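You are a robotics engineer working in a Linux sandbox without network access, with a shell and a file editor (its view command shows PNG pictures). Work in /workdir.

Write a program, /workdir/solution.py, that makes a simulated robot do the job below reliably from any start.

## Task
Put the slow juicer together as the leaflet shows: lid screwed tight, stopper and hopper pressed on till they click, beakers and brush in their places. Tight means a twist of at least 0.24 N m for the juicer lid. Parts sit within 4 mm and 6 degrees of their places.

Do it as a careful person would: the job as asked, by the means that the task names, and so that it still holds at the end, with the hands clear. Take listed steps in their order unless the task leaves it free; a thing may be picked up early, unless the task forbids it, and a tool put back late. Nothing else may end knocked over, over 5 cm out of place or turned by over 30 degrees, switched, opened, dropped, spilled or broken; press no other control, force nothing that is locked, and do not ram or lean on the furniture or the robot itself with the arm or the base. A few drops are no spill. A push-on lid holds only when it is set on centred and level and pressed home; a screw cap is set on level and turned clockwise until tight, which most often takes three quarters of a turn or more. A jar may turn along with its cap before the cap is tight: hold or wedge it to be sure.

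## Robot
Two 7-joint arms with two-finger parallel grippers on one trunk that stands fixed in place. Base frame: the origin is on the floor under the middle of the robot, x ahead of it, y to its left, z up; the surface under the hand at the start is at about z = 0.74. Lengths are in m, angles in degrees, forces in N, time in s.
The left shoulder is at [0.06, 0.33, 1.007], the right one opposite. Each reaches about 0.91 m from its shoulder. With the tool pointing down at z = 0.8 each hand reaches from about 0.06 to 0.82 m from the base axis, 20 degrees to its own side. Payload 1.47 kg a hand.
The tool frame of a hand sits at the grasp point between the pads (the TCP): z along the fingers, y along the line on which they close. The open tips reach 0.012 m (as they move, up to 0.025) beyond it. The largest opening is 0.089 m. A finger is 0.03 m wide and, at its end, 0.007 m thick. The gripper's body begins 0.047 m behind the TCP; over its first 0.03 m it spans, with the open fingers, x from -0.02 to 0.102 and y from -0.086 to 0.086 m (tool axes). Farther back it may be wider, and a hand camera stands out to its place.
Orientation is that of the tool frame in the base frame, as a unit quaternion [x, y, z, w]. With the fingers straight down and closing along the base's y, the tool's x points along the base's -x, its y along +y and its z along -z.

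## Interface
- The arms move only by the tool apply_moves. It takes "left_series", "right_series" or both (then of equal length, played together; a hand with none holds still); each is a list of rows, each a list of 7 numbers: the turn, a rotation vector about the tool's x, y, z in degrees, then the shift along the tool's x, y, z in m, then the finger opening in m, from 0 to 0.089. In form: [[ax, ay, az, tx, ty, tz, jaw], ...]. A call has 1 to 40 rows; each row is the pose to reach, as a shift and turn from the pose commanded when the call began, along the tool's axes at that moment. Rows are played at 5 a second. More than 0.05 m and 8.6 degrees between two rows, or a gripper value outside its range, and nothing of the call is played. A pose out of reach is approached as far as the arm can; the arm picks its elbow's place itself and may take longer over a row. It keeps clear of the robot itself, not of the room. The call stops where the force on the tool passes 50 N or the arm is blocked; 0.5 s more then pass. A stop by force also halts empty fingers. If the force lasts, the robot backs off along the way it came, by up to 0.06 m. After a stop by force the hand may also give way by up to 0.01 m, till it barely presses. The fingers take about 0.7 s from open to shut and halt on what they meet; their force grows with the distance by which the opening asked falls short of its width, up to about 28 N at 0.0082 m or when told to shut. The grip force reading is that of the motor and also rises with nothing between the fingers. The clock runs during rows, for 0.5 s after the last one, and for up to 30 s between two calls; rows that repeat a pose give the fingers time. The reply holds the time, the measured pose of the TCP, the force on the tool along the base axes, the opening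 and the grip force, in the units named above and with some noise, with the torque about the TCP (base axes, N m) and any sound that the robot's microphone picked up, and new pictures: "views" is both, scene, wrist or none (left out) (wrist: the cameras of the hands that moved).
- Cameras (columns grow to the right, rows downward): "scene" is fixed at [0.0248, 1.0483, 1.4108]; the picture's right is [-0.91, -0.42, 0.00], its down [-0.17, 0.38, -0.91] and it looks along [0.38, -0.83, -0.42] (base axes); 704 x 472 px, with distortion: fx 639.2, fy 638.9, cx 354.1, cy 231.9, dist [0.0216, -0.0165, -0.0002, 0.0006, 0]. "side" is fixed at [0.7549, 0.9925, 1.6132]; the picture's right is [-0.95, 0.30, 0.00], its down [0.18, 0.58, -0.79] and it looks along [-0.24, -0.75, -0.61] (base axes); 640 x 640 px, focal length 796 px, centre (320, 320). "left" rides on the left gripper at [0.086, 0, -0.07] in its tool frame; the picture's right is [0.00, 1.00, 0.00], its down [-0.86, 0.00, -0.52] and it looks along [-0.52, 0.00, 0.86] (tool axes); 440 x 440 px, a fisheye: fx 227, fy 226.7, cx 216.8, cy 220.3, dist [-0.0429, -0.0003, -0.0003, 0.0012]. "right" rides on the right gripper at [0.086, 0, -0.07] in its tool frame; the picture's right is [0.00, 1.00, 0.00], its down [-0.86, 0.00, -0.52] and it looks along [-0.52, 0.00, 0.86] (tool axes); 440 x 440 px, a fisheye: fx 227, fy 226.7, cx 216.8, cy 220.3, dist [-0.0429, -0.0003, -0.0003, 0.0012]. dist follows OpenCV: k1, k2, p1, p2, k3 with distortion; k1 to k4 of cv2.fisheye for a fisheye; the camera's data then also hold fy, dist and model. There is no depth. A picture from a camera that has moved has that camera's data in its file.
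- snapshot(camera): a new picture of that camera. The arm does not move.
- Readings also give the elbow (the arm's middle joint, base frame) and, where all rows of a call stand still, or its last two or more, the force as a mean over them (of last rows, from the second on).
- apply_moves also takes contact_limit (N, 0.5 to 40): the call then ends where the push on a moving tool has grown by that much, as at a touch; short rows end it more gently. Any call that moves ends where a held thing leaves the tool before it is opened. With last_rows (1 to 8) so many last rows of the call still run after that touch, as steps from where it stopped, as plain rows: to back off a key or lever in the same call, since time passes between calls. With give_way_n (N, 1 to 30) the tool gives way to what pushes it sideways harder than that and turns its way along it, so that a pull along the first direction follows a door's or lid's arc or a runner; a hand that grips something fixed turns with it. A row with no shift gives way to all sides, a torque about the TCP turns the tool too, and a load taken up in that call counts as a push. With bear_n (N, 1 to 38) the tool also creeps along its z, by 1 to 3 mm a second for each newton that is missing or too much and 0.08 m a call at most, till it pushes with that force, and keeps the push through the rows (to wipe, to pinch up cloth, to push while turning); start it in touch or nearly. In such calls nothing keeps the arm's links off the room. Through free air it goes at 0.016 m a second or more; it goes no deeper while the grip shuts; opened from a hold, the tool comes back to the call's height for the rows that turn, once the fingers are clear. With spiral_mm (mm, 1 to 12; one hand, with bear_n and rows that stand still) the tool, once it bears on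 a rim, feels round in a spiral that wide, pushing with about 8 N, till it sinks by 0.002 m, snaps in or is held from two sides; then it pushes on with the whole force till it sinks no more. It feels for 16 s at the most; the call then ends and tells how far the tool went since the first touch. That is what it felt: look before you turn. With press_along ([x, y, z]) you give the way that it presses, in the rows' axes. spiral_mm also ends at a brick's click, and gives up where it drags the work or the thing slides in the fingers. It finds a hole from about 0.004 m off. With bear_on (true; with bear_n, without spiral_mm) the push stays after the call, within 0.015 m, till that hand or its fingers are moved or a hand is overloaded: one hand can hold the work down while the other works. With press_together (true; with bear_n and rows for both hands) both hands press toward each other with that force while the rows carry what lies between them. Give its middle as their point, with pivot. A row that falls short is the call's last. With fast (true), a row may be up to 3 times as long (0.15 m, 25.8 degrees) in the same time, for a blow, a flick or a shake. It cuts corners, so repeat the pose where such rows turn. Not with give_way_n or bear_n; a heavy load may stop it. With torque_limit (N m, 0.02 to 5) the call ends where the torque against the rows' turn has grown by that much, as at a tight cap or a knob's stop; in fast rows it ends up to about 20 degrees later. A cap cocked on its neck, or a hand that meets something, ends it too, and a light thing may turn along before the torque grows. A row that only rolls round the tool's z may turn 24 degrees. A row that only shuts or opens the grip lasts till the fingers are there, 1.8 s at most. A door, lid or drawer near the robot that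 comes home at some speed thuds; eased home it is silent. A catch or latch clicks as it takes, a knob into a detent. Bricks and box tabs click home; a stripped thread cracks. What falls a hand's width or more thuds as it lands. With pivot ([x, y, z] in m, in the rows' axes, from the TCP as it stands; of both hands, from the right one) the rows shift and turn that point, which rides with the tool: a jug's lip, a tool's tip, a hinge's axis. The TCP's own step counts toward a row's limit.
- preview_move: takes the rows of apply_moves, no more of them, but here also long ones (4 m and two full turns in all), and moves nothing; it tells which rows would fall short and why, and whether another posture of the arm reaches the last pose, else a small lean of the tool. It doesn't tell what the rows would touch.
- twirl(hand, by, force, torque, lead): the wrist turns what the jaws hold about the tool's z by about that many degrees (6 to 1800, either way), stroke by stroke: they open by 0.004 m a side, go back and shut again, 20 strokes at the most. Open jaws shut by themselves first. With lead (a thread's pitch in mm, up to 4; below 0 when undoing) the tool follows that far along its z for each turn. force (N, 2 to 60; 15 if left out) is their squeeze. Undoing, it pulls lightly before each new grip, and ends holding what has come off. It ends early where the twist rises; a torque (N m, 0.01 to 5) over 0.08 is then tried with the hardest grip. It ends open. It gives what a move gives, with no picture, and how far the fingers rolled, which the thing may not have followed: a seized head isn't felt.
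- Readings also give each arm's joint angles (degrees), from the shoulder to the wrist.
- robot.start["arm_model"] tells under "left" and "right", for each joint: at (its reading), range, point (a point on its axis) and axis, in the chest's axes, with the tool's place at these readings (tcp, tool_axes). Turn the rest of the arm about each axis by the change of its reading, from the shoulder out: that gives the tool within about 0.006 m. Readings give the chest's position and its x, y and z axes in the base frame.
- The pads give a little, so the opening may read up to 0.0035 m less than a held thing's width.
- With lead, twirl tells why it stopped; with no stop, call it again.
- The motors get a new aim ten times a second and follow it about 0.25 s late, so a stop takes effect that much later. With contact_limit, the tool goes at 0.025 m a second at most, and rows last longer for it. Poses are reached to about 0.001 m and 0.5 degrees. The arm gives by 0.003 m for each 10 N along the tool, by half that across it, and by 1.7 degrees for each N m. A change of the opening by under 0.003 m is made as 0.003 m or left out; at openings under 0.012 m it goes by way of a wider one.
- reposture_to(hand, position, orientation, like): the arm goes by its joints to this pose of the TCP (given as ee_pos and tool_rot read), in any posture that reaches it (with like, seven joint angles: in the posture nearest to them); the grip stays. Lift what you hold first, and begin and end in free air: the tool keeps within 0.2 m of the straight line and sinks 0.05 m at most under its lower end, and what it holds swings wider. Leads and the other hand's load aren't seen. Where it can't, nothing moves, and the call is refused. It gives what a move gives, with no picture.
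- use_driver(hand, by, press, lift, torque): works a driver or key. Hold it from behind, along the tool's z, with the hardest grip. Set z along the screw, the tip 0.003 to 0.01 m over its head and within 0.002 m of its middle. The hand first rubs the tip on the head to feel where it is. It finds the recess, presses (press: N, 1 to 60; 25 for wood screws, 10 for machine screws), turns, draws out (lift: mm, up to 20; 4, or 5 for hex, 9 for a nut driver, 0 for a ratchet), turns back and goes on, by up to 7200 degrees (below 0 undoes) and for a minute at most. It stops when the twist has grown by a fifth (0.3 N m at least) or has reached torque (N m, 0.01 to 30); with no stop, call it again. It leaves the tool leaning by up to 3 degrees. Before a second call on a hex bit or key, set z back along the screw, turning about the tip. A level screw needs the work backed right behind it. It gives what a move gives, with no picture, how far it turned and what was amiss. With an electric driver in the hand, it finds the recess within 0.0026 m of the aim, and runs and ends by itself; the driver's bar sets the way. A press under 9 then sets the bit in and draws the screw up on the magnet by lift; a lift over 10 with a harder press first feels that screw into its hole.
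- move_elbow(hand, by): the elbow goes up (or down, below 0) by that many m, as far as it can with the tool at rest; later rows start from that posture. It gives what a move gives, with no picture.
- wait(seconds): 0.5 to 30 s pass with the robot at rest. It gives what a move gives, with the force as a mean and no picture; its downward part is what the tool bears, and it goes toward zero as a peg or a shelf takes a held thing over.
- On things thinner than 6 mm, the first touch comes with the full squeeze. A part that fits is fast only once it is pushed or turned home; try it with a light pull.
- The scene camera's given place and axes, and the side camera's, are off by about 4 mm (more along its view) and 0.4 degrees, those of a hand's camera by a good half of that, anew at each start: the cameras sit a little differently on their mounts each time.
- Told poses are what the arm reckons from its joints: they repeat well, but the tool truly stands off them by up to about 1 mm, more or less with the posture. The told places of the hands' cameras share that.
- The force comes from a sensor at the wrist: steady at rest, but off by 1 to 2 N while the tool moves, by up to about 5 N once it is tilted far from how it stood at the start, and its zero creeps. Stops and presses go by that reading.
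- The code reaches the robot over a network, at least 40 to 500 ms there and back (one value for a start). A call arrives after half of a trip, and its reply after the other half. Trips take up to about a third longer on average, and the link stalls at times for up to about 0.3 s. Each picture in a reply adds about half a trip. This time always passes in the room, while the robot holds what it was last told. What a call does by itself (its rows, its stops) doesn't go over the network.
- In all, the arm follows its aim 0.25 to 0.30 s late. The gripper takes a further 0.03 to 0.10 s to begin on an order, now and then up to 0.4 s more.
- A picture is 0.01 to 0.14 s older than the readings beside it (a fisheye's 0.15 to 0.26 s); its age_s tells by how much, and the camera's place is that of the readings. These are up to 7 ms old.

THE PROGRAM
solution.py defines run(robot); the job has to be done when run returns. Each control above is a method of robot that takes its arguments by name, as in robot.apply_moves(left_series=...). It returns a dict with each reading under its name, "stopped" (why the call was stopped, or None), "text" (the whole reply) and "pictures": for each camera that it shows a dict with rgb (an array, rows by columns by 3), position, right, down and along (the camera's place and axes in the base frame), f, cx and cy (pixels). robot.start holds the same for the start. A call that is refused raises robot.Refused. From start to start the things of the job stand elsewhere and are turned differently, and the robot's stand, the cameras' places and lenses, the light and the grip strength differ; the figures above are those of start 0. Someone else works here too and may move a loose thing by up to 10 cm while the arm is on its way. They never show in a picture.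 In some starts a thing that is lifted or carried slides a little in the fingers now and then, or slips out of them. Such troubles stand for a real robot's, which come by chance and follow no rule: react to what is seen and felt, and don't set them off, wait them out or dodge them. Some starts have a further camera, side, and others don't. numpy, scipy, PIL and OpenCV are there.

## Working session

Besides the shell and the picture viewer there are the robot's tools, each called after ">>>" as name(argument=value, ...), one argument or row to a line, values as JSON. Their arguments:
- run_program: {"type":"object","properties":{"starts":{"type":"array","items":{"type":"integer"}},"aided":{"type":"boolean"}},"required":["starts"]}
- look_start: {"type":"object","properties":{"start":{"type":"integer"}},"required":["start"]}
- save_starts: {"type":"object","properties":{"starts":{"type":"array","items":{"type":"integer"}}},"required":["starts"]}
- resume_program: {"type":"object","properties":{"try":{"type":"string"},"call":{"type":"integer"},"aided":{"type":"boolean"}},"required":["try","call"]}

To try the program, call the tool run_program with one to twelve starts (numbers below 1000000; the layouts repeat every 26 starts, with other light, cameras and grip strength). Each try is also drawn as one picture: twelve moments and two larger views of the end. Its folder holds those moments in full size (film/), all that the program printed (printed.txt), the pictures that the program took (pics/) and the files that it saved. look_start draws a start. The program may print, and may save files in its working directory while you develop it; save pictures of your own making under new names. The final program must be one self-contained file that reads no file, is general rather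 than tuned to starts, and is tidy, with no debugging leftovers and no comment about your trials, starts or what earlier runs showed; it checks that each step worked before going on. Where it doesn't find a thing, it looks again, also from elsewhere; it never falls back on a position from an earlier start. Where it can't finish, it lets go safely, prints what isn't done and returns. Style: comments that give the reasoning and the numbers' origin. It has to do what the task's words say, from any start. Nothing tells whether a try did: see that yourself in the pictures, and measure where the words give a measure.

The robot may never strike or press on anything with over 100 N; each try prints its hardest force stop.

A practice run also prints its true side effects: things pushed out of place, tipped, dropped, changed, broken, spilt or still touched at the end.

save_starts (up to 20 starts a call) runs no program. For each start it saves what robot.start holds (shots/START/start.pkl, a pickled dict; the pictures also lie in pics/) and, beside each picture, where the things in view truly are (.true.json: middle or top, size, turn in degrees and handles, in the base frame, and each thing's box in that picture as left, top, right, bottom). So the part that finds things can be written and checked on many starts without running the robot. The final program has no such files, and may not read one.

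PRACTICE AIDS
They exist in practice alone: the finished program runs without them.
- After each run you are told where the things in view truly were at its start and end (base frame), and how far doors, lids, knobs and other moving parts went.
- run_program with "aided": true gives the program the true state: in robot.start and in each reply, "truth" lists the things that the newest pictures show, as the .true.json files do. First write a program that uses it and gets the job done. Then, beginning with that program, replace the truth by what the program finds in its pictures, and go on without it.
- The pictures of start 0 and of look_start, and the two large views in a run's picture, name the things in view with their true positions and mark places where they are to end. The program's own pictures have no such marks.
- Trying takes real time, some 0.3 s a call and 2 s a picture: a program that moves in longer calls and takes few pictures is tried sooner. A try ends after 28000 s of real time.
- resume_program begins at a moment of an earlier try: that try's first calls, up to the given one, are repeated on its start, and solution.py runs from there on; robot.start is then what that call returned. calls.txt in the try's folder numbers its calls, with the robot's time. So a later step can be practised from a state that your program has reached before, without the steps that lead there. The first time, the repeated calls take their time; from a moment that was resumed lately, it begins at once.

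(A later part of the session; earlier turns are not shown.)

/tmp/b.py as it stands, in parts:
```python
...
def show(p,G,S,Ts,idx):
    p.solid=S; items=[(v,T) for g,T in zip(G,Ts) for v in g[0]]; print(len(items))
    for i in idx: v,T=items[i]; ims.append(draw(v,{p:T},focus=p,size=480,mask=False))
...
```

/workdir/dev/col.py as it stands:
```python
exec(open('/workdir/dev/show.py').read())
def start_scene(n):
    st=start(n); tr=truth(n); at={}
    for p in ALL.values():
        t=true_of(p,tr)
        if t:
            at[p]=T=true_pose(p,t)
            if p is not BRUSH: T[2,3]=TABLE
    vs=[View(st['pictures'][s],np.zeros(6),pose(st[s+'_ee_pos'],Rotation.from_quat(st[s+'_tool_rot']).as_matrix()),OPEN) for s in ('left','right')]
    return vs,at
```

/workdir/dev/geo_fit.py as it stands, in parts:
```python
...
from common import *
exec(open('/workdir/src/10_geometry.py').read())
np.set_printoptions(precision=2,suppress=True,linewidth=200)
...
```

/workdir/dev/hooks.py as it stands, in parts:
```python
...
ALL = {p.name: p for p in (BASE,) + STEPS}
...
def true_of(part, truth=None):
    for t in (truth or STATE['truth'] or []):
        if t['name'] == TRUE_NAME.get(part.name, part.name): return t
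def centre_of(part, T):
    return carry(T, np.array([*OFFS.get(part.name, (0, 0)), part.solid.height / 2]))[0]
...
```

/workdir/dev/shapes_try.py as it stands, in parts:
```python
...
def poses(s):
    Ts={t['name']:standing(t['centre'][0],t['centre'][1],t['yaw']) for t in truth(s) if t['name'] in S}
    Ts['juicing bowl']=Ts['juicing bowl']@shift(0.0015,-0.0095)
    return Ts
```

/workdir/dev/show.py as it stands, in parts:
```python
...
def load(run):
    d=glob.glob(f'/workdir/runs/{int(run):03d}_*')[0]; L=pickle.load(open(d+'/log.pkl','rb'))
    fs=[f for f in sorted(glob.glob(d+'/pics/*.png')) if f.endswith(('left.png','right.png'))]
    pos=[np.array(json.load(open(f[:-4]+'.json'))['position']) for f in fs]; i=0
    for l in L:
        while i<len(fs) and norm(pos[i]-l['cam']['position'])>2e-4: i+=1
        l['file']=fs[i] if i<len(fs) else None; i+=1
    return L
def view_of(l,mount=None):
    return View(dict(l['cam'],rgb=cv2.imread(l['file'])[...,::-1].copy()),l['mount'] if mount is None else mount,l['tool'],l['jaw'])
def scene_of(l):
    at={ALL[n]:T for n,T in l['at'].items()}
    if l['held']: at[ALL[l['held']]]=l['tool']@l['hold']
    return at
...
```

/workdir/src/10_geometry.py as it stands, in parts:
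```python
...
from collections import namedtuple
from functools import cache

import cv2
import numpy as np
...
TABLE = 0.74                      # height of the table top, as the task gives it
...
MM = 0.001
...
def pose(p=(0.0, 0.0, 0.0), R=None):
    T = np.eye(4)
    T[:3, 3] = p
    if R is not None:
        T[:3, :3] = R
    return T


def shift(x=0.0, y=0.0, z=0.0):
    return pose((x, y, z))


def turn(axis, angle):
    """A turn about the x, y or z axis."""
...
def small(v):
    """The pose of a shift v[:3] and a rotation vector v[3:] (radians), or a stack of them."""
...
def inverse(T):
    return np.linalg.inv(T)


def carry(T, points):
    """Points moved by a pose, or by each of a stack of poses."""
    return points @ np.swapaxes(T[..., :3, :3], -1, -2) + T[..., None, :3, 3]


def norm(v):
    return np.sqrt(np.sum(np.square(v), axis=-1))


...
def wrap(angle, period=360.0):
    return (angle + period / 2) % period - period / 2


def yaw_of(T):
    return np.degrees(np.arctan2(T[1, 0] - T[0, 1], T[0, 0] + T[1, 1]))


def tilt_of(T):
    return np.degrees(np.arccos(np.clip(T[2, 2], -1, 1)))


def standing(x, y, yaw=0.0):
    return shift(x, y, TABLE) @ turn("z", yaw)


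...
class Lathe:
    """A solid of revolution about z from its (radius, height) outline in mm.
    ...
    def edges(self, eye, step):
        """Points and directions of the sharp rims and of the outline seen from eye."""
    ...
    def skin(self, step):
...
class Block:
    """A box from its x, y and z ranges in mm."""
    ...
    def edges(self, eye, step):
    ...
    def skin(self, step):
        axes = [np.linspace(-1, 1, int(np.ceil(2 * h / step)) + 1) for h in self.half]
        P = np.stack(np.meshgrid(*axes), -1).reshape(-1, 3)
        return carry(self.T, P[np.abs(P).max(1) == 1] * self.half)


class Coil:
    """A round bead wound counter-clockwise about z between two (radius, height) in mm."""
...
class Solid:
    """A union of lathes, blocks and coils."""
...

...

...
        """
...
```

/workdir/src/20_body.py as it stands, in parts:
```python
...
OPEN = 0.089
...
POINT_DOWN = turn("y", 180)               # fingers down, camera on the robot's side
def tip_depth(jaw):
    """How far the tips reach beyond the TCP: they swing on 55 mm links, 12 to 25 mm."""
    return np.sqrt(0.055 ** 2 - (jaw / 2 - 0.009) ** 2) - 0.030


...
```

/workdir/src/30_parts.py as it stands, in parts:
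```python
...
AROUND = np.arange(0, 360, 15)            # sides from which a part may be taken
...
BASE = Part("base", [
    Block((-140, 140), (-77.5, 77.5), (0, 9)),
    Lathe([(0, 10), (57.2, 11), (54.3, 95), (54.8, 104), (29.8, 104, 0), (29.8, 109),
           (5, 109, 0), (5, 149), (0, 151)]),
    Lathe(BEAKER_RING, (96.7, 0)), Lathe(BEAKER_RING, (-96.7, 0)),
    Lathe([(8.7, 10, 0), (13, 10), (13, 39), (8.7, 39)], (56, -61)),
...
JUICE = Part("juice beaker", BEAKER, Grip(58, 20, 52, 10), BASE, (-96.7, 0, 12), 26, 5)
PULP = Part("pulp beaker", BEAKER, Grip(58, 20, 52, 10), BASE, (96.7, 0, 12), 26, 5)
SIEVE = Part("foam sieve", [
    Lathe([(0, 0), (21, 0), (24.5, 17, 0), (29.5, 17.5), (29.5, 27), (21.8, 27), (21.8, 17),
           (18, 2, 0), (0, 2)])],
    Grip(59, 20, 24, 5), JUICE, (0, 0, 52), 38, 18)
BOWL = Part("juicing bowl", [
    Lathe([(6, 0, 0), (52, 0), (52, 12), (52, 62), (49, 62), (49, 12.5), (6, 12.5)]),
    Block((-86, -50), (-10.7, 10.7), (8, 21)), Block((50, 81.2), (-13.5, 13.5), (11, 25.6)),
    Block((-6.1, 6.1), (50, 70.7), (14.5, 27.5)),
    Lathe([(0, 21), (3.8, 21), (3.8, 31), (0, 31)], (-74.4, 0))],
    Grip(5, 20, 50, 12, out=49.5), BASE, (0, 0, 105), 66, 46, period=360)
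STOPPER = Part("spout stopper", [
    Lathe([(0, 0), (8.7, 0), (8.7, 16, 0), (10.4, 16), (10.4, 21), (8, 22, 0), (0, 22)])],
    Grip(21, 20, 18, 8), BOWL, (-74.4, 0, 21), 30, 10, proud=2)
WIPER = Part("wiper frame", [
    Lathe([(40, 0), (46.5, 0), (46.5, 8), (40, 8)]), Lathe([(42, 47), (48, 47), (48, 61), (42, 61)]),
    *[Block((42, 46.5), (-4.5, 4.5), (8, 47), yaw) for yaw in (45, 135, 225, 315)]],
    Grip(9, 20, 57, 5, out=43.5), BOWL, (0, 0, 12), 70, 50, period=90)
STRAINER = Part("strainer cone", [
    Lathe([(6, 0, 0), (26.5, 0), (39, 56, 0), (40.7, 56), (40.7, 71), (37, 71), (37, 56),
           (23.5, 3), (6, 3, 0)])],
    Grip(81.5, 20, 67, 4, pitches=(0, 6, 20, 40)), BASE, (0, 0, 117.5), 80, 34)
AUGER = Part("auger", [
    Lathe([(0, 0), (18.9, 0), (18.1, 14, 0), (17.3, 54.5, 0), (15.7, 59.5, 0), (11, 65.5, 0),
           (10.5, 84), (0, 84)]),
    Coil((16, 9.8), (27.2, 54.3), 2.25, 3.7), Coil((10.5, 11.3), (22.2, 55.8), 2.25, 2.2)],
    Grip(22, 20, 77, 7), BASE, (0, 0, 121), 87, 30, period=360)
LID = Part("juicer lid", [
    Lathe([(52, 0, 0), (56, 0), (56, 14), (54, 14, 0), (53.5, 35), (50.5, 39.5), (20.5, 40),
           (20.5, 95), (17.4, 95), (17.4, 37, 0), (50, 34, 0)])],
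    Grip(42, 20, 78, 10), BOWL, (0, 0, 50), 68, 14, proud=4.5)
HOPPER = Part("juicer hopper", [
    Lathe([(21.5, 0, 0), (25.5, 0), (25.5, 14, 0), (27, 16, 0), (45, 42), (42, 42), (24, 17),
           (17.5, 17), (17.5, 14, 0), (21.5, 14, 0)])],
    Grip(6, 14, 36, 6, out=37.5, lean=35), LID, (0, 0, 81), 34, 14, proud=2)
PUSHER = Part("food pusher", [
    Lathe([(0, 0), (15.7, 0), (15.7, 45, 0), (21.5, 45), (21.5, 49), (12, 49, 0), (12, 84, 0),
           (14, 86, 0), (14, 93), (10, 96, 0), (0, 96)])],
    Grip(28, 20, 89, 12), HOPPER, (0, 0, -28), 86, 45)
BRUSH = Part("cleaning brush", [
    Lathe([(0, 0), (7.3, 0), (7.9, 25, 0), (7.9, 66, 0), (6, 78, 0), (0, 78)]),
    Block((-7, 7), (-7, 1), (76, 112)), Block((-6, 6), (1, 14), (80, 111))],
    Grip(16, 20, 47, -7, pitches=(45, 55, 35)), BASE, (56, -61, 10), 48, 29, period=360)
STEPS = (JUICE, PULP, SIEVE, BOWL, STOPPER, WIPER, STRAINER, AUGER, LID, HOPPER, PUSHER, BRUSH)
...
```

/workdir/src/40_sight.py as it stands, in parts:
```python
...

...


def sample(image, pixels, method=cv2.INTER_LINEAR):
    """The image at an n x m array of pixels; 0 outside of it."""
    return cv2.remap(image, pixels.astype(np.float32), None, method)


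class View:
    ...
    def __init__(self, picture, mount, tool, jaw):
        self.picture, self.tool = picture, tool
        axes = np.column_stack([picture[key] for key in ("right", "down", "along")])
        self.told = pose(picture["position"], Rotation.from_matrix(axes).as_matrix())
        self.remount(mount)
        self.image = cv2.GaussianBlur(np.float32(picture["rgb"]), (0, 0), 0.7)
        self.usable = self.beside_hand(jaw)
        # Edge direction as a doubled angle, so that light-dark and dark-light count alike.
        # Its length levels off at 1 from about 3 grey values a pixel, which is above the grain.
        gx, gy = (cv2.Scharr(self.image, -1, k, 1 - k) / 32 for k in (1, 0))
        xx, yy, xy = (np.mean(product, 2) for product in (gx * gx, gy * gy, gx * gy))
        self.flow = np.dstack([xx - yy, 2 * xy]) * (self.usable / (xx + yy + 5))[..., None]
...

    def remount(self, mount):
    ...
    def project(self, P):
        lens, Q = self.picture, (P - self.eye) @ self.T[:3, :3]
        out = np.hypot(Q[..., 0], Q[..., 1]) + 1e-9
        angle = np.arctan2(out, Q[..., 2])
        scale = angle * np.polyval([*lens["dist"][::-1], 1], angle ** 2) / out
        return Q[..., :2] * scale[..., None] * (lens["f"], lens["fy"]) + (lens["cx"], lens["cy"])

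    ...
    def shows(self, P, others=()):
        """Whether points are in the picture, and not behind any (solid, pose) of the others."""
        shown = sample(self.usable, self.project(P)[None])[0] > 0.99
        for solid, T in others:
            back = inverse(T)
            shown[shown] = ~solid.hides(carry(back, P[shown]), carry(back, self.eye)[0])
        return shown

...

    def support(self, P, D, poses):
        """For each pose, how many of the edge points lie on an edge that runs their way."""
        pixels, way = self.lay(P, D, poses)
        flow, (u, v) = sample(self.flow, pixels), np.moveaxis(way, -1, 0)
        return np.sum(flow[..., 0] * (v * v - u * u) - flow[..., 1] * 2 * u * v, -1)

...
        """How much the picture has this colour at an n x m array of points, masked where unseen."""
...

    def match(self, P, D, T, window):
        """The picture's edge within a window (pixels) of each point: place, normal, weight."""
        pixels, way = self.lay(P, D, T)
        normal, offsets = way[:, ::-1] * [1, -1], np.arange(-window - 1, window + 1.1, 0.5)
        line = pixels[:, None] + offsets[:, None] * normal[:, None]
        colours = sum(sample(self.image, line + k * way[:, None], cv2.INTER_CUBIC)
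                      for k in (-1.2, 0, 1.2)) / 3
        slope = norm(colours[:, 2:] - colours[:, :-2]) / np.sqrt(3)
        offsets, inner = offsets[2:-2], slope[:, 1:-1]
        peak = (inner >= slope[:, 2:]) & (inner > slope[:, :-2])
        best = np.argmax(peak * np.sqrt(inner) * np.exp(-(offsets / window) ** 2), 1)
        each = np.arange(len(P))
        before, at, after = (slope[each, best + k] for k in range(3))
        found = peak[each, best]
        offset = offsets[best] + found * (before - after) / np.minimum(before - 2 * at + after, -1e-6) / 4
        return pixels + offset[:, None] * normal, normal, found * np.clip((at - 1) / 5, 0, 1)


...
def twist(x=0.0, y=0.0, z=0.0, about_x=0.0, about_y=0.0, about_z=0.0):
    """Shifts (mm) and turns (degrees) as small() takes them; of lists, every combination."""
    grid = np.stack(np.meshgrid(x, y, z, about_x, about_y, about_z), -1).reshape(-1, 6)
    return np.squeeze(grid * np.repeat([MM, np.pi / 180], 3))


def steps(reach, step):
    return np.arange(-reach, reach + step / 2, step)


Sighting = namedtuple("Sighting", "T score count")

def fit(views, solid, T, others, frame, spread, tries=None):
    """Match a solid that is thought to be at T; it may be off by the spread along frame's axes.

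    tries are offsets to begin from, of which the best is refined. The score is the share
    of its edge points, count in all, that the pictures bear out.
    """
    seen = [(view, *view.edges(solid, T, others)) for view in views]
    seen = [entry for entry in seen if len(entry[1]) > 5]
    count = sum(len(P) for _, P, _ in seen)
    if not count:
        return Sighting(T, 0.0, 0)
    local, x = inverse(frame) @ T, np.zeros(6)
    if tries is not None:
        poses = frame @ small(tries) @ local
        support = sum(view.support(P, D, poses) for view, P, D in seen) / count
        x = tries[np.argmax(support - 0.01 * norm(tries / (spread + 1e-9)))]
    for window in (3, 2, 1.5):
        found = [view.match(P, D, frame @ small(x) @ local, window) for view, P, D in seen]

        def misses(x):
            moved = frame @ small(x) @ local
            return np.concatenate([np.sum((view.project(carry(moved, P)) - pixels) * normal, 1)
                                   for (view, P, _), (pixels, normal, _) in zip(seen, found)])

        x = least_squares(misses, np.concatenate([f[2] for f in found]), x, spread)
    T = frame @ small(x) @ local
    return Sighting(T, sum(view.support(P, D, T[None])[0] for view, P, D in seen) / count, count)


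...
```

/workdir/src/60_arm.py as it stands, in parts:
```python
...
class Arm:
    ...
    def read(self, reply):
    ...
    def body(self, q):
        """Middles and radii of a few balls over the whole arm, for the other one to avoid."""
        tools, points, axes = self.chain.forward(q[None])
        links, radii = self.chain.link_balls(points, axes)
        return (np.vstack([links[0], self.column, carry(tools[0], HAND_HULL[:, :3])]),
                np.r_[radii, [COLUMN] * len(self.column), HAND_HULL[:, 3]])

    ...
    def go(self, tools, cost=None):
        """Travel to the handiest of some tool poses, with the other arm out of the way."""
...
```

View /workdir/v/a.png

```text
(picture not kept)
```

```bash
cd /workdir && python - <<'E'
p='src/40_sight.py'; s=open(p).read()
s=s.replace('''        self.flow = np.dstack([xx - yy, 2 * xy]) * (self.usable / (xx + yy + 5))[..., None]
''','''        self.flow = np.dstack([xx - yy, 2 * xy]) * (self.usable / (xx + yy + 5))[..., None]
        # Colours are taken against the grey table's, which cancels the light and the cast.
        table = self.project(TABLE_SPOTS[self.shows(TABLE_SPOTS)])
        grey = np.median(sample(self.image, table[None]) if len(table) else self.image, (0, 1))
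        r, g, b = np.moveaxis(np.log((self.image + 8) / (grey + 8)), 2, 0)
        self.tint = np.dstack([(r + g + b) / 3, r - g, b - g])
''')
s=s.replace('''def sample(''','''TABLE_SPOTS = np.array([(x, y, TABLE) for x in np.arange(0.22, 0.8, 0.02)
                        for y in np.arange(-0.45, 0.45, 0.02)])


def sample(''',1)
s=s.replace('''    def match(self''','''    def likeness(self, colour, P):
        """How much the picture has this colour at an n x m array of points; nan where it can't tell."""
        pixels = self.project(P)
        # Shading changes the brightness by a third, and cameras differ as much in saturation.
        leeway = np.array([0.35, 0.05, 0.05]) + np.array([0, 0.3, 0.3]) * norm(np.array(colour[1:]))
        likeness = np.exp(-norm((sample(self.tint, pixels) - colour) / leeway) ** 2 / 2)
        return np.ma.array(likeness, mask=sample(self.usable, pixels) < 0.99)

    def match(self''')
s=s.replace("; nan where it can't tell", ", masked where unseen")
open(p,'w').write(s)

p='src/10_geometry.py'; s=open(p).read()
s+='''
    def rests(self):
        """Poses in which the solid can lie on the table, over the origin; upright comes first.

        It lies on any side of its round body's outline that has its middle of mass over it.
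        """
        P = np.vstack([piece.skin(2 * MM) for piece in self.pieces if not isinstance(piece, Block)])
        outline = np.c_[np.hypot(P[:, 0], P[:, 1]), P[:, 2] - self.points[:, 2].mean()]
        tilts = np.radians(np.arange(181))
        height = (outline @ [np.sin(tilts), -np.cos(tilts)]).max(0)
        sides = [k for k in range(30, 150) if height[k] == height[k - 8:k + 9].min()]
        return [shift(z=TABLE + height[k]) @ turn("y", k) @ shift(z=-self.points[:, 2].mean())
                for k in (0, *sides, 180)]
'''
open(p,'w').write(s)
E
cat > src/45_search.py <<'E'


# ---------------------------------------------------------------------------
# Finding a part anywhere on the table: colour narrows down where to try its
# edges, and the spots where those match best are then fitted closely.
# ---------------------------------------------------------------------------

CELL = 0.06                               # a part's edges look much the same within such a square


def shade(views, part, P):
    """How much of the part's colour the views show at each of n sets of points."""
    return np.ma.hstack([view.likeness(part.colour, P) for view in views]).mean(1).filled(0)


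def nearest_views(views, point, count):
    showing = [view for view in views if view.shows(point[None])[0]]
    return sorted(showing, key=lambda view: norm(view.eye - point))[:count]


def edge_score(views, solid, T, poses):
    """The share of the edges, as they show at T, that the views bear out at each of the poses."""
    seen = [(view, *view.edges(solid, T)) for view in views]
    count = sum(len(P) for _, P, _ in seen)
    skip = count // 250 + 1
    support = (view.support(P[::skip], D[::skip], poses) for view, P, D in seen if len(P))
    return sum(support, np.zeros(len(poses))) * skip / (count + 10)


def guesses(views, part, rest, cells):
    """(merit, pose) of the likeliest spot in each cell for a part that lies in one way."""
    P = carry(rest, part.solid.points[::len(part.solid.points) // 40 + 1])
    spun = np.array([carry(turn("z", 137.5 * k), p)[0] for k, p in enumerate(P)])   # for any heading
    coarse, fine = (small(twist(steps(30, step), steps(30, step))) for step in (12, 4))
    shades = np.array([shade(views, part, carry(coarse, spun) + cell).max() for cell in cells])
    headings = AROUND if 10 < tilt_of(rest) < 170 else [0]
    found = []
    for cell in cells[shades > 0.5 * shades.max()]:
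        near = nearest_views(views, cell + P.mean(0), 3)
        for heading in headings if near else ():
            T = pose(cell) @ turn("z", heading) @ rest
            merit = edge_score(near, part.solid, T, fine @ T) + 0.5 * shade(near, part, carry(fine @ T, P))
            found.append((merit.max(), fine[merit.argmax()] @ T))
    return found


def spin_to_match(views, part, T):
    """T turned about the part's own axis to where its spouts, ribs or bristles show."""
    spins = [T @ turn("z", yaw) for yaw in range(0, part.period or 1, 15)]
    near = nearest_views(views, carry(T, part.solid.middle)[0], 4)
    tries = small(twist(about_z=steps(6, 3)))
    scores = np.array([edge_score(near, part.solid, spin, spin @ tries) for spin in spins])
    k, j = np.unravel_index(scores.argmax(), scores.shape)
    return spins[k] @ tries[j]


def fit_resting(views, part, T, others, reach=4):
    """Match a part that may have slid and turned a little on what it rests on."""
    turns = 4 if part.period or 10 < tilt_of(T) < 170 else 0
    return fit(views, part.solid, T, others, pose(carry(T, part.solid.middle)[0]),
               twist(reach, reach, about_z=turns),
               twist(steps(reach, 1.3), steps(reach, 1.3), about_z=steps(2 * turns, 2)))


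def search(views, part, rests, cells, others):
    """Sightings of a part that lies in one of these ways in one of the cells, best first."""
    found = sorted((guess for rest in rests for guess in guesses(views, part, rest, cells)),
                   key=lambda guess: -guess[0])
    sightings = []
    for merit, T in found[:6]:
        if merit > 0.7 * found[0][0]:
            near = nearest_views(views, carry(T, part.solid.middle)[0], 5)
            for _ in range(2 if part.period else 1):
                seen = fit_resting(near, part, spin_to_match(near, part, T), others)
                T = seen.T
            sightings.append((seen, shade(near, part, carry(T[None], part.solid.points))[0]))
    return sorted(sightings, key=lambda s: -s[0].score - 0.5 * s[1])
E
cat > /tmp/r.py <<'E'
exec(open('/workdir/dev/col.py').read())
COL={BASE:(-1.0,0.9,0),JUICE:(0.02,0.03,-0.03),PULP:(-.63,-.55,-.55),SIEVE:(-.15,0,0.01),BOWL:(-.3,-.07,.04),STOPPER:(-.4,.25,.5),WIPER:(-.42,.6,-.5),STRAINER:(-.73,0,.02),AUGER:(-.77,.3,-.3),LID:(-.56,0,.04),HOPPER:(.15,.02,-.02),PUSHER:(-1.2,0,0),BRUSH:(-.25,-.3,.45)}
for p in COL: p.colour=COL[p]
if len(sys.argv)<2:
    for p in STEPS: print(p.name,[(round(tilt_of(T)),round((carry(T,p.solid.points)[:,2].min()-TABLE)*1e3,1)) for T in p.solid.rests()])
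cells=np.array([(x,y,0) for x in np.arange(.27,.82,CELL) for y in np.arange(-.57,.45,CELL)])
def test(name,vs,at):
    out=[]; t0=time.time(); others=[]
    for p in (BASE,BOWL,LID,WIPER,PULP,STRAINER,HOPPER,AUGER,JUICE,PUSHER,SIEVE,BRUSH,STOPPER):
        t=time.time()
        S=search(vs,p,[standing(0,0)] if p is not BRUSH else p.solid.rests()[1:2],cells,others)
        if p not in at: continue
        others.append((p.solid,at[p]))
        e=lambda s:norm(carry(s[0].T,p.solid.middle*[0,0,1])-carry(at[p],p.solid.middle*[0,0,1]))[0]*1e3
        if not S: out.append(p.name[-5:]+' none'); continue
        s=S[0]; a=wrap(yaw_of(inverse(at[p])@s[0].T),p.period or 1e-3); f=[x for x in S if e(x)>8]
        out.append(f"{p.name[-5:]} {s[0].score:.2f}/{s[1]:.2f}"+(f" !{e(s):.0f},{a:.0f}" if e(s)>6 or abs(a)>8 else '')+(f"({f[0][0].score:.2f}/{f[0][1]:.2f})" if f else ''))
    print(name,'; '.join(out).replace('0.','.'),f'{time.time()-t0:.0f}s',flush=True)
if len(sys.argv)<2:
    L=load(14); test('survey',[view_of(l) for l in L[:8]],start_scene(0)[1])
for n in sys.argv[1:]: test(n,*start_scene(int(n)))
E
(python /tmp/r.py > /tmp/o1 2>&1 & python /tmp/r.py 2 4 8 10 > /tmp/o2 2>&1; wait); cat /tmp/o1 /tmp/o2
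```

```text
juice beaker [(0, np.float64(0.0)), (90, np.float64(0.0)), (180, np.float64(0.0))]
pulp beaker [(0, np.float64(0.0)), (90, np.float64(0.0)), (180, np.float64(0.0))]
foam sieve [(0, np.float64(0.0)), (64, np.float64(0.0)), (180, np.float64(0.0))]
juicing bowl [(0, np.float64(0.0)), (180, np.float64(-0.0))]
spout stopper [(0, np.float64(0.0)), (84, np.float64(0.0)), (180, np.float64(1.0))]
wiper frame [(0, np.float64(0.0)), (88, np.float64(0.0)), (180, np.float64(0.0))]
strainer cone [(0, np.float64(0.0)), (76, np.float64(0.0)), (180, np.float64(0.0))]
auger [(0, np.float64(0.0)), (78, np.float64(0.4)), (180, np.float64(0.0))]
juicer lid [(0, np.float64(0.0)), (119, np.float64(0.0)), (180, np.float64(0.0))]
juicer hopper [(0, np.float64(0.0)), (65, np.float64(0.0)), (180, np.float64(0.0))]
food pusher [(0, np.float64(0.0)), (83, np.float64(-0.0)), (180, np.float64(0.0))]
cleaning brush [(0, np.float64(0.0)), (99, np.float64(-6.3)), (180, np.float64(-34.0))]
survey base .77/.09(.14/.05);  bowl .62/.45(.51/.08); r lid .62/.71; frame .77/.55; eaker .80/.32;  cone .69/.45; opper .72/.58(.48/.18); auger .48/.48 !1,-40; eaker .73/.52(.82/.01); usher .61/.41; sieve .81/.37; brush .69/.39 !2,-18; opper .56/.38 30s
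2 base .21/.08 !86,-90(.21/.08);  bowl .64/.54(.55/.08); r lid .49/.75; frame .78/.62; eaker .72/.39;  cone .65/.51; opper .67/.57(.60/.22); auger .54/.61 !3,-36; eaker .88/.59 !8,0(.88/.59); usher .60/.45; sieve .78/.47 !7,0(.74/.32); brush .68/.54 !5,-35(.64/.03); opper .65/.41 !6,0 14s
4 base .68/.13;  bowl .60/.58(.45/.41); r lid .58/.76 !13,-0(.58/.76); frame .68/.66; eaker .81/.49;  cone .66/.49; opper .64/.46(.51/.17); auger .51/.63 !2,-121; eaker .80/.54(.84/.00); usher .61/.43; sieve .60/.52(.58/.41); brush .71/.60 !3,-67(.62/.03); opper .55/.40 13s
Traceback (most recent call last):
  File "/tmp/r.py", line 21, in <module>
    for n in sys.argv[1:]: test(n,*start_scene(int(n)))
                           ~~~~^^^^^^^^^^^^^^^^^^^^^^^^
  File "/tmp/r.py", line 11, in test
    S=search(vs,p,[standing(0,0)] if p is not BRUSH else p.solid.rests()[1:2],cells,others)
  File "/workdir/src/45_search.py", line 76, in search
    sightings.append((seen, shade(near, part, carry(T[None], part.solid.points))[0]))
                            ~~~~~^^^^^^^^^^^^^^^^^^^^^^^^^^^^^^^^^^^^^^^^^^^^^^^
  File "/workdir/src/45_search.py", line 13, in shade
    return np.ma.hstack([view.likeness(part.colour, P) for view in views]).mean(1).filled(0)
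           ~~~~~~~~~~~~^^^^^^^^^^^^^^^^^^^^^^^^^^^^^^^^^^^^^^^^^^^^^^^^^^^
ValueError: need at least one array to concatenate
```

```bash
cd /workdir && cat > src/30_parts.py <<'E'


# ---------------------------------------------------------------------------
# The juicer. Shapes (mm) and colours were measured in close pictures, places
# follow the leaflet. A part's frame is at the middle of its foot, z up; the
# base's and the bowl's x runs from JUICE to PULP.
# ---------------------------------------------------------------------------

AROUND = np.arange(0, 360, 15)            # sides from which a part may be taken


class Grip:
    """Where the pads take a part (mm), and all the tool poses that do so.

    The pads close along y on the point (0, out, height), with their tips `bite` beyond it.
    A part too wide for the jaws is taken by its wall, which may lean. The tool may pitch
    about the closing line, as this leaves the pads flat on the part; the first pitch is best.
    """

    def __init__(self, width, height, bite, out=0, lean=0, spare=20, pitches=(0, 15, 30, 45, 90)):
        self.width, self.open = width * MM, min(OPEN, (width + spare) * MM)
        self.point = shift(z=tip_depth(self.width) - bite * MM)      # in the tool frame
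        self.by_wall = out > 0
        styles = [(sign * pitch, flip, rank) for rank, pitch in enumerate(pitches)
                  for sign in ((1, -1) if pitch else (1,)) for flip in ((0, 180) if out else (0,))]
        self.rank = np.repeat([rank for _, _, rank in styles], len(AROUND))
        self.tools = np.array([turn("z", side) @ shift(0, out * MM, height * MM) @ turn("x", -lean)
                               @ turn("z", flip) @ turn("y", pitch) @ POINT_DOWN @ inverse(self.point)
                               for pitch, flip, _ in styles for side in AROUND])


class Part:
    """One part of the juicer.

    colour: brightness, red over green and blue over green, as logs of the ratio to the table's.
    host, place: what it fits on, and where in that part's frame (mm). Heights over that place
    (mm): free, where it is clear of everything; meets, where it first has to fit; proud, where
    it rests until it is fastened; drop, where the fingers run out of room and let go.
    period: the turn after which it looks the same, 0 if it is round. lies: its tilt on its side.
    """

    def __init__(self, name, colour, pieces, grip=None, host=None, place=(0, 0, 0),
                 free=0, meets=0, proud=0, drop=0, period=0, lies=90):
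        self.name, self.colour, self.grip, self.period = name, np.array(colour), grip, period
        self.host, self.place = host, pose(np.array(place) * MM)
        self.free, self.meets, self.proud, self.drop = np.array([free, meets, proud, drop]) * MM
        self.solid = Solid(*pieces)
        self.body = Solid(*(p for p in pieces if isinstance(p, Lathe) and not p.at.any()))
        self.upright, self.on_side, self.on_head = (self.solid.resting(a) for a in (0, lies, 180))


BEAKER_RING = [(31, 10, 0), (34, 10, 0), (34, 16.5), (31, 16.5)]
BASE = Part("base", (-0.9, 0.8, 0), [
    Block((-140, 140), (-77.5, 77.5), (0, 9)),
    Lathe([(0, 10), (57.2, 11), (54.3, 95), (54.8, 104), (29.8, 104, 0), (29.8, 109),
           (5, 109, 0), (5, 149), (0, 151)]),
    Lathe(BEAKER_RING, (96.7, 0)), Lathe(BEAKER_RING, (-96.7, 0)),
    Lathe([(8.7, 12, 0), (13, 12), (13, 42), (8.7, 42)], (56, -61)),
    Block((-17.5, 17.5), (46.5, 72), (10, 110)),
    Block((-17, -7.8), (57.5, 73), (110, 134)), Block((7.8, 17), (57.5, 73), (110, 134))],
    period=360)
BEAKER = [Lathe([(0, 0), (28.5, 0), (29, 70), (26, 70), (26, 3, 0), (0, 3)])]
JUICE = Part("juice beaker", (0, 0.03, -0.03), BEAKER,
             Grip(58, 52, 10), BASE, (-96.7, 0, 12), free=26, meets=5)
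PULP = Part("pulp beaker", (-0.65, -0.55, -0.55), BEAKER,
            Grip(58, 52, 10), BASE, (96.7, 0, 12), free=26, meets=5)
SIEVE = Part("foam sieve", (-0.15, 0, 0), [
    Lathe([(0, 0), (21, 0), (24.5, 17, 0), (29.5, 17.5), (29.5, 27), (21.8, 27), (21.8, 17),
           (18, 2, 0), (0, 2)])],
    Grip(59, 22, 6), JUICE, (0, 0, 52), free=38, meets=18, drop=4, lies=64)
BOWL = Part("juicing bowl", (-0.3, -0.07, 0.04), [
    Lathe([(6, 0, 0), (52, 0), (52, 12), (52, 62), (49, 62), (49, 12.5), (6, 12.5)]),
    Block((-86, -50), (-10.7, 10.7), (8, 21)), Block((50, 81.2), (-13.5, 13.5), (11, 25.6)),
    Block((-6.1, 6.1), (50, 70.7), (14.5, 27.5)),
    Lathe([(0, 21), (3.8, 21), (3.8, 31), (0, 31)], (-74.4, 0))],
    Grip(5, 50, 12, out=49.5), BASE, (0, 0, 105), free=66, meets=46, period=360)
STOPPER = Part("spout stopper", (-0.4, 0.25, 0.5), [
    Lathe([(0, 0), (8.7, 0), (8.7, 16, 0), (10.4, 16), (10.4, 21), (8, 22, 0), (0, 22)])],
    Grip(21, 18, 11), BOWL, (-74.4, 0, 21.5), free=30, meets=10, proud=1.5, lies=84)
WIPER = Part("wiper frame", (-0.4, 0.6, -0.5), [
    Lathe([(40, 0), (46.5, 0), (46.5, 8), (40, 8)]), Lathe([(42, 47), (48, 47), (48, 61), (42, 61)]),
    *[Block((42, 46.5), (-4.5, 4.5), (8, 47), yaw) for yaw in (45, 135, 225, 315)]],
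    Grip(8, 54, 9, out=44), BOWL, (0, 0, 12.5), free=70, meets=50, drop=6, period=90, lies=88)
STRAINER = Part("strainer cone", (-0.75, 0, 0.02), [
    Lathe([(6, 0, 0), (26.5, 0), (39, 56, 0), (40.7, 56), (40.7, 71), (37, 71), (37, 56),
           (23.5, 3), (6, 3, 0)])],
    Grip(81, 64, 6, pitches=(0, 6, 20, 45, 90)), BASE, (0, 0, 117.5), free=80, meets=34, drop=6,
    lies=76)
AUGER = Part("auger", (-0.75, 0.3, -0.3), [
    Lathe([(0, 0), (18.9, 0), (18.1, 14, 0), (17.3, 54.5, 0), (15.7, 59.5, 0), (11, 65.5, 0),
           (10.5, 84), (0, 84)]),
    Coil((16, 9.8), (27.2, 54.3), 2.25, 3.7), Coil((10.5, 11.3), (22.2, 55.8), 2.25, 2.2)],
    Grip(22, 76, 8), BASE, (0, 0, 120.5), free=87, meets=30, period=360, lies=78)
LID = Part("juicer lid", (-0.55, 0, 0.04), [
    Lathe([(52, 0, 0), (56, 0), (56, 14), (54, 14, 0), (53.5, 35), (50.5, 39.5), (20.5, 40),
           (20.5, 95), (17.4, 95), (17.4, 37, 0), (50, 34, 0)])],
    Grip(42, 78, 10), BOWL, (0, 0, 52.3), free=66, meets=12, proud=2, lies=119)
HOPPER = Part("juicer hopper", (0.15, 0.02, -0.02), [
    Lathe([(21.5, 0, 0), (25.5, 0), (25.5, 14, 0), (27, 16, 0), (45, 42), (42, 42), (24, 17),
           (17.5, 17), (17.5, 14, 0), (21.5, 14, 0)])],
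    Grip(4, 34, 8, out=38, lean=35, spare=16), LID, (0, 0, 80.7), free=34, meets=14, proud=1.5,
    lies=65)
PUSHER = Part("food pusher", (-1.2, 0, 0), [
    Lathe([(0, 0), (15.7, 0), (15.7, 45, 0), (21.5, 45), (21.5, 49), (12, 49, 0), (12, 84, 0),
           (14, 86, 0), (14, 93), (10, 96, 0), (0, 96)])],
    Grip(28, 89, 12), HOPPER, (0, 0, -28), free=86, meets=45, lies=83)
# The brush lies flat and has to stand, so the hand leans 45 degrees one way, then the other.
BRUSH = Part("cleaning brush", (-0.3, -0.35, 0.5), [
    Lathe([(0, 0), (7.3, 0), (7.9, 25, 0), (7.9, 66, 0), (6, 78, 0), (0, 78)]),
    Block((-7, 7), (-7, 1), (76, 112)), Block((-6, 6), (1, 14), (80, 111))],
    Grip(16, 47, -7, pitches=(45, 55, 35)), BASE, (56, -61, 12), free=48, meets=30, period=360)
BRUSH_HEAD = Grip(21, 98, 0, spare=16, pitches=(40, 25, 55))

STEPS = (JUICE, PULP, SIEVE, BOWL, STOPPER, WIPER, STRAINER, AUGER, LID, HOPPER, PUSHER, BRUSH)

Touches = namedtuple("Touches", "tools rank jaw")


def fingertips(point, jaw, leans, spins, toe=0, sides=AROUND):
    """Tool poses that set the fingertips on a point (mm) turned round a part's axis.

    A leaning tool touches with its lower edge, which is toe mm off its middle.
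    """
    choices = list(product(sides, leans, spins))
    tools = [turn("z", side) @ pose(np.array(point) * MM) @ turn("y", lean)
             @ shift(x=-toe * MM * (lean > 0)) @ turn("z", spin) @ POINT_DOWN
             @ shift(z=-tip_depth(jaw)) for side, lean, spin in choices]
    return Touches(np.array(tools), np.array([lean / 10 for _, lean, _ in choices]), jaw)


ON_STOPPER = fingertips((0, 0, 22), 0, (0, 15, 25), (90, 270), toe=6)
ON_HOPPER = fingertips((0, 0, 42), 0.08, (0, 10), (0, 180), toe=14)       # a tip on each side
ON_BOWL = fingertips((51.5, 0, 62), 0, (20, 30, 40), (0, 180), sides=range(-90, 91, 15))
E
python - <<'E'
p='src/10_geometry.py'; s=open(p).read()
s=s[:s.index("\n    def rests(self)")]+'''
    def resting(self, tilt):
        """The pose in which the solid rests on the table at this tilt, its middle over the origin."""
        T = turn("y", tilt) @ shift(z=-self.middle[2])
        rounds = np.vstack([piece.skin(4 * MM) for piece in self.pieces if not isinstance(piece, Block)])
        return shift(z=TABLE - carry(T, rounds if tilt % 180 else self.points)[:, 2].min()) @ T
'''
s=s.replace("from functools import cache\n","from functools import cache\nfrom itertools import product\n")
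open(p,'w').write(s)

p='src/40_sight.py'; s=open(p).read()
s=s.replace('''        # Colours are taken''','''        self.rough_flow = cv2.GaussianBlur(self.flow, (0, 0), 2.0)
        # Colours are taken''')
s=s.replace("def support(self, P, D, poses):","def support(self, P, D, poses, rough=False):").replace("flow, (u, v) = sample(self.flow, pixels), np","flow, (u, v) = sample(self.rough_flow if rough else self.flow, pixels), np")
s=s.replace("norm(np.array(colour[1:]))","norm(colour[1:])")
a=s.index("def fit("); b=s.index("    for window in (3, 2, 1.5):")
s=s[:a]+'''def scatter(seen, frame, local, spread):
    """The offset that the pictures bear out best, from ever closer scatters round the best so far."""
    random, count = np.random.default_rng(0), sum(len(P) for _, P, _ in seen)
    skip, best = count // 200 + 1, np.zeros((1, 6))
    for width in (1.3, 0.6, 0.3, 0.15):
        draws = 40 * np.count_nonzero(spread) ** 2
        tries = np.vstack([np.zeros(6), best,
                           random.choice(best, draws) + width * spread * random.normal(size=(draws, 6))])
        poses = frame @ small(tries) @ local
        merit = sum(view.support(P[::skip], D[::skip], poses, width > 0.5) for view, P, D in seen)
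        best = tries[np.argsort(0.004 * norm(tries / (spread + 1e-9)) - merit * skip / count)[:12]]
    return best[0]


def fit(views, solid, T, others, frame, spread):
    """Match a solid that is thought to be at T; it may be off by the spread along frame's axes.

    The score is the share of its edge points, count in all, that the pictures bear out.
    """
    seen = [(view, *view.edges(solid, T, others)) for view in views]
    seen = [entry for entry in seen if len(entry[1]) > 5]
    count = sum(len(P) for _, P, _ in seen)
    if not count:
        return Sighting(T, 0.0, 0)
    local = inverse(frame) @ T
    x = scatter(seen, frame, local, spread)
'''+s[b:]
open(p,'w').write(s)

p='src/45_search.py'; s=open(p).read()
s=s.replace('''    return np.ma.hstack([view.likeness(part.colour, P) for view in views]).mean(1).filled(0)''','''    if not views:
        return np.zeros(len(P))
    return np.ma.hstack([view.likeness(part.colour, P) for view in views]).mean(1).filled(0)''')
s=s.replace("P = carry(rest, part.solid.points[::len(part.solid.points) // 40 + 1])","P = carry(rest, part.body.points[::len(part.body.points) // 40 + 1])")
s=s.replace("    headings = AROUND if 10 < tilt_of(rest) < 170 else [0]\n","    headings, solid = (AROUND, part.solid) if is_lying(rest) else ([0], part.body)\n")
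s=s.replace("edge_score(near, part.solid, T, fine @ T)","edge_score(near, solid, T, fine @ T)")
s=s.replace('''def shade(''','''def is_lying(T):
    return 20 < tilt_of(T) < 160


def shade(''')
s=s.replace("10 < tilt_of(T) < 170","is_lying(T)").replace('''               twist(reach, reach, about_z=turns),
               twist(steps(reach, 1.3), steps(reach, 1.3), about_z=steps(2 * turns, 2)))''','''               twist(reach, reach, about_z=turns))''')
open(p,'w').write(s)
E
sed -i '/^COL=/d; /^for p in COL/d; /for p in STEPS: print(p.name/s/for.*/pass/; s/\[standing(0,0)\] if p is not BRUSH else p.solid.rests()\[1:2\]/[p.upright if p is not BRUSH else p.on_side]/' /tmp/r.py; cp /tmp/r.py dev/d1.py
cat > dev/f1.py <<'E'
# convergence of the wide fit from perturbed poses, on logged held looks
exec(open('/workdir/dev/show.py').read())
rng=np.random.default_rng(1)
for run in sys.argv[1:]:
  for l in load(run):
    if not l['held'] or l['tool'][2,3]<0.86: continue
    p=ALL[l['held']]; v=view_of(l); at=scene_of(l); oth=[(o.solid,T) for o,T in at.items() if o is not p]; t=true_of(p,l['truth']); fr=l['tool']@p.grip.point
    sp=twist(2.5,1,5,5 if p.grip.by_wall else 1.5,7,4 if p.period or p.grip.by_wall else 0); out=[]; t0=time.time()
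    for k in range(6):
        T=fr@small(sp*rng.normal(size=6)*(k>0))@inverse(fr)@at[p]
        s=fit([v],p.solid,T,oth,fr,sp); s=fit([v],p.solid,s.T,oth,fr,sp/3); out.append(f"{s.score:.2f}/{norm(centre_of(p,s.T)-t['centre'])*1e3:.1f}")
    print(l['n'],p.name,*out,f'{(time.time()-t0)/6:.2f}s')
E
(python dev/d1.py > /tmp/o1 2>&1; python dev/d1.py 2 8 >> /tmp/o1 2>&1) & python dev/f1.py 14 15 16 > /tmp/o2 2>&1; wait; cat /tmp/o1 /tmp/o2
```

```text
survey base .77/.08;  bowl .62/.45; r lid .62/.71; frame .77/.55; eaker .80/.32;  cone .69/.46; opper .72/.58(.49/.18); auger .46/.46 !1,-91(.12/.06); eaker .73/.52(.82/.01); usher .61/.41; sieve .81/.33; brush .73/.46 !0,-18; opper .56/.38 20s
2 base .71/.10;  bowl .64/.54; r lid .49/.75; frame .79/.62; eaker .73/.37;  cone .65/.51; opper .66/.56 !6,0(.65/.17); auger .54/.61 !3,-36; eaker .88/.58 !8,0(.88/.58); usher .60/.45; sieve .78/.44 !7,0(.78/.36); brush .71/.54 !5,-120(.64/.01); opper .65/.41 !6,0 13s
8 base .67/.10;  bowl .52/.61; r lid .44/.70; frame .65/.57; eaker .82/.46;  cone .62/.55; opper .77/.73; auger .50/.52 !6,-2(.16/.11); eaker .69/.69 !162,0(.69/.69); usher .65/.38; sieve .71/.50(.50/.33); brush .62/.57 !7,-57(.55/.47); opper .51/.33 14s
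97 foam sieve 0.88/0.9 0.88/0.9 0.88/0.9 0.88/0.9 0.88/0.9 0.88/0.9 0.12s
124 juicing bowl 0.64/2.1 0.64/2.1 0.64/2.1 0.64/2.1 0.64/2.1 0.64/2.1 0.27s
151 spout stopper 0.61/1.2 0.55/12.1 0.60/1.3 0.61/1.2 0.59/1.1 0.54/13.6 0.05s
199 wiper frame 0.77/1.1 0.78/1.1 0.77/1.0 0.78/1.1 0.77/1.1 0.77/1.1 0.34s
223 strainer cone 0.78/1.3 0.78/1.3 0.77/1.3 0.78/1.3 0.78/1.3 0.78/1.3 0.20s
218 auger 0.63/1.6 0.63/1.6 0.63/1.3 0.64/1.7 0.63/1.8 0.60/1.6 0.25s
243 juicer lid 0.71/0.7 0.71/0.7 0.71/0.7 0.71/0.7 0.71/0.7 0.71/0.7 0.18s
281 juicer hopper 0.75/2.4 0.76/2.4 0.77/2.3 0.77/2.4 0.77/2.3 0.76/2.5 0.19s
320 food pusher 0.77/1.1 0.77/1.1 0.78/1.1 0.77/1.1 0.78/1.1 0.77/1.1 0.20s
350 cleaning brush 0.63/3.1 0.63/3.1 0.67/7.2 0.63/4.3 0.66/3.2 0.62/2.8 0.29s
```

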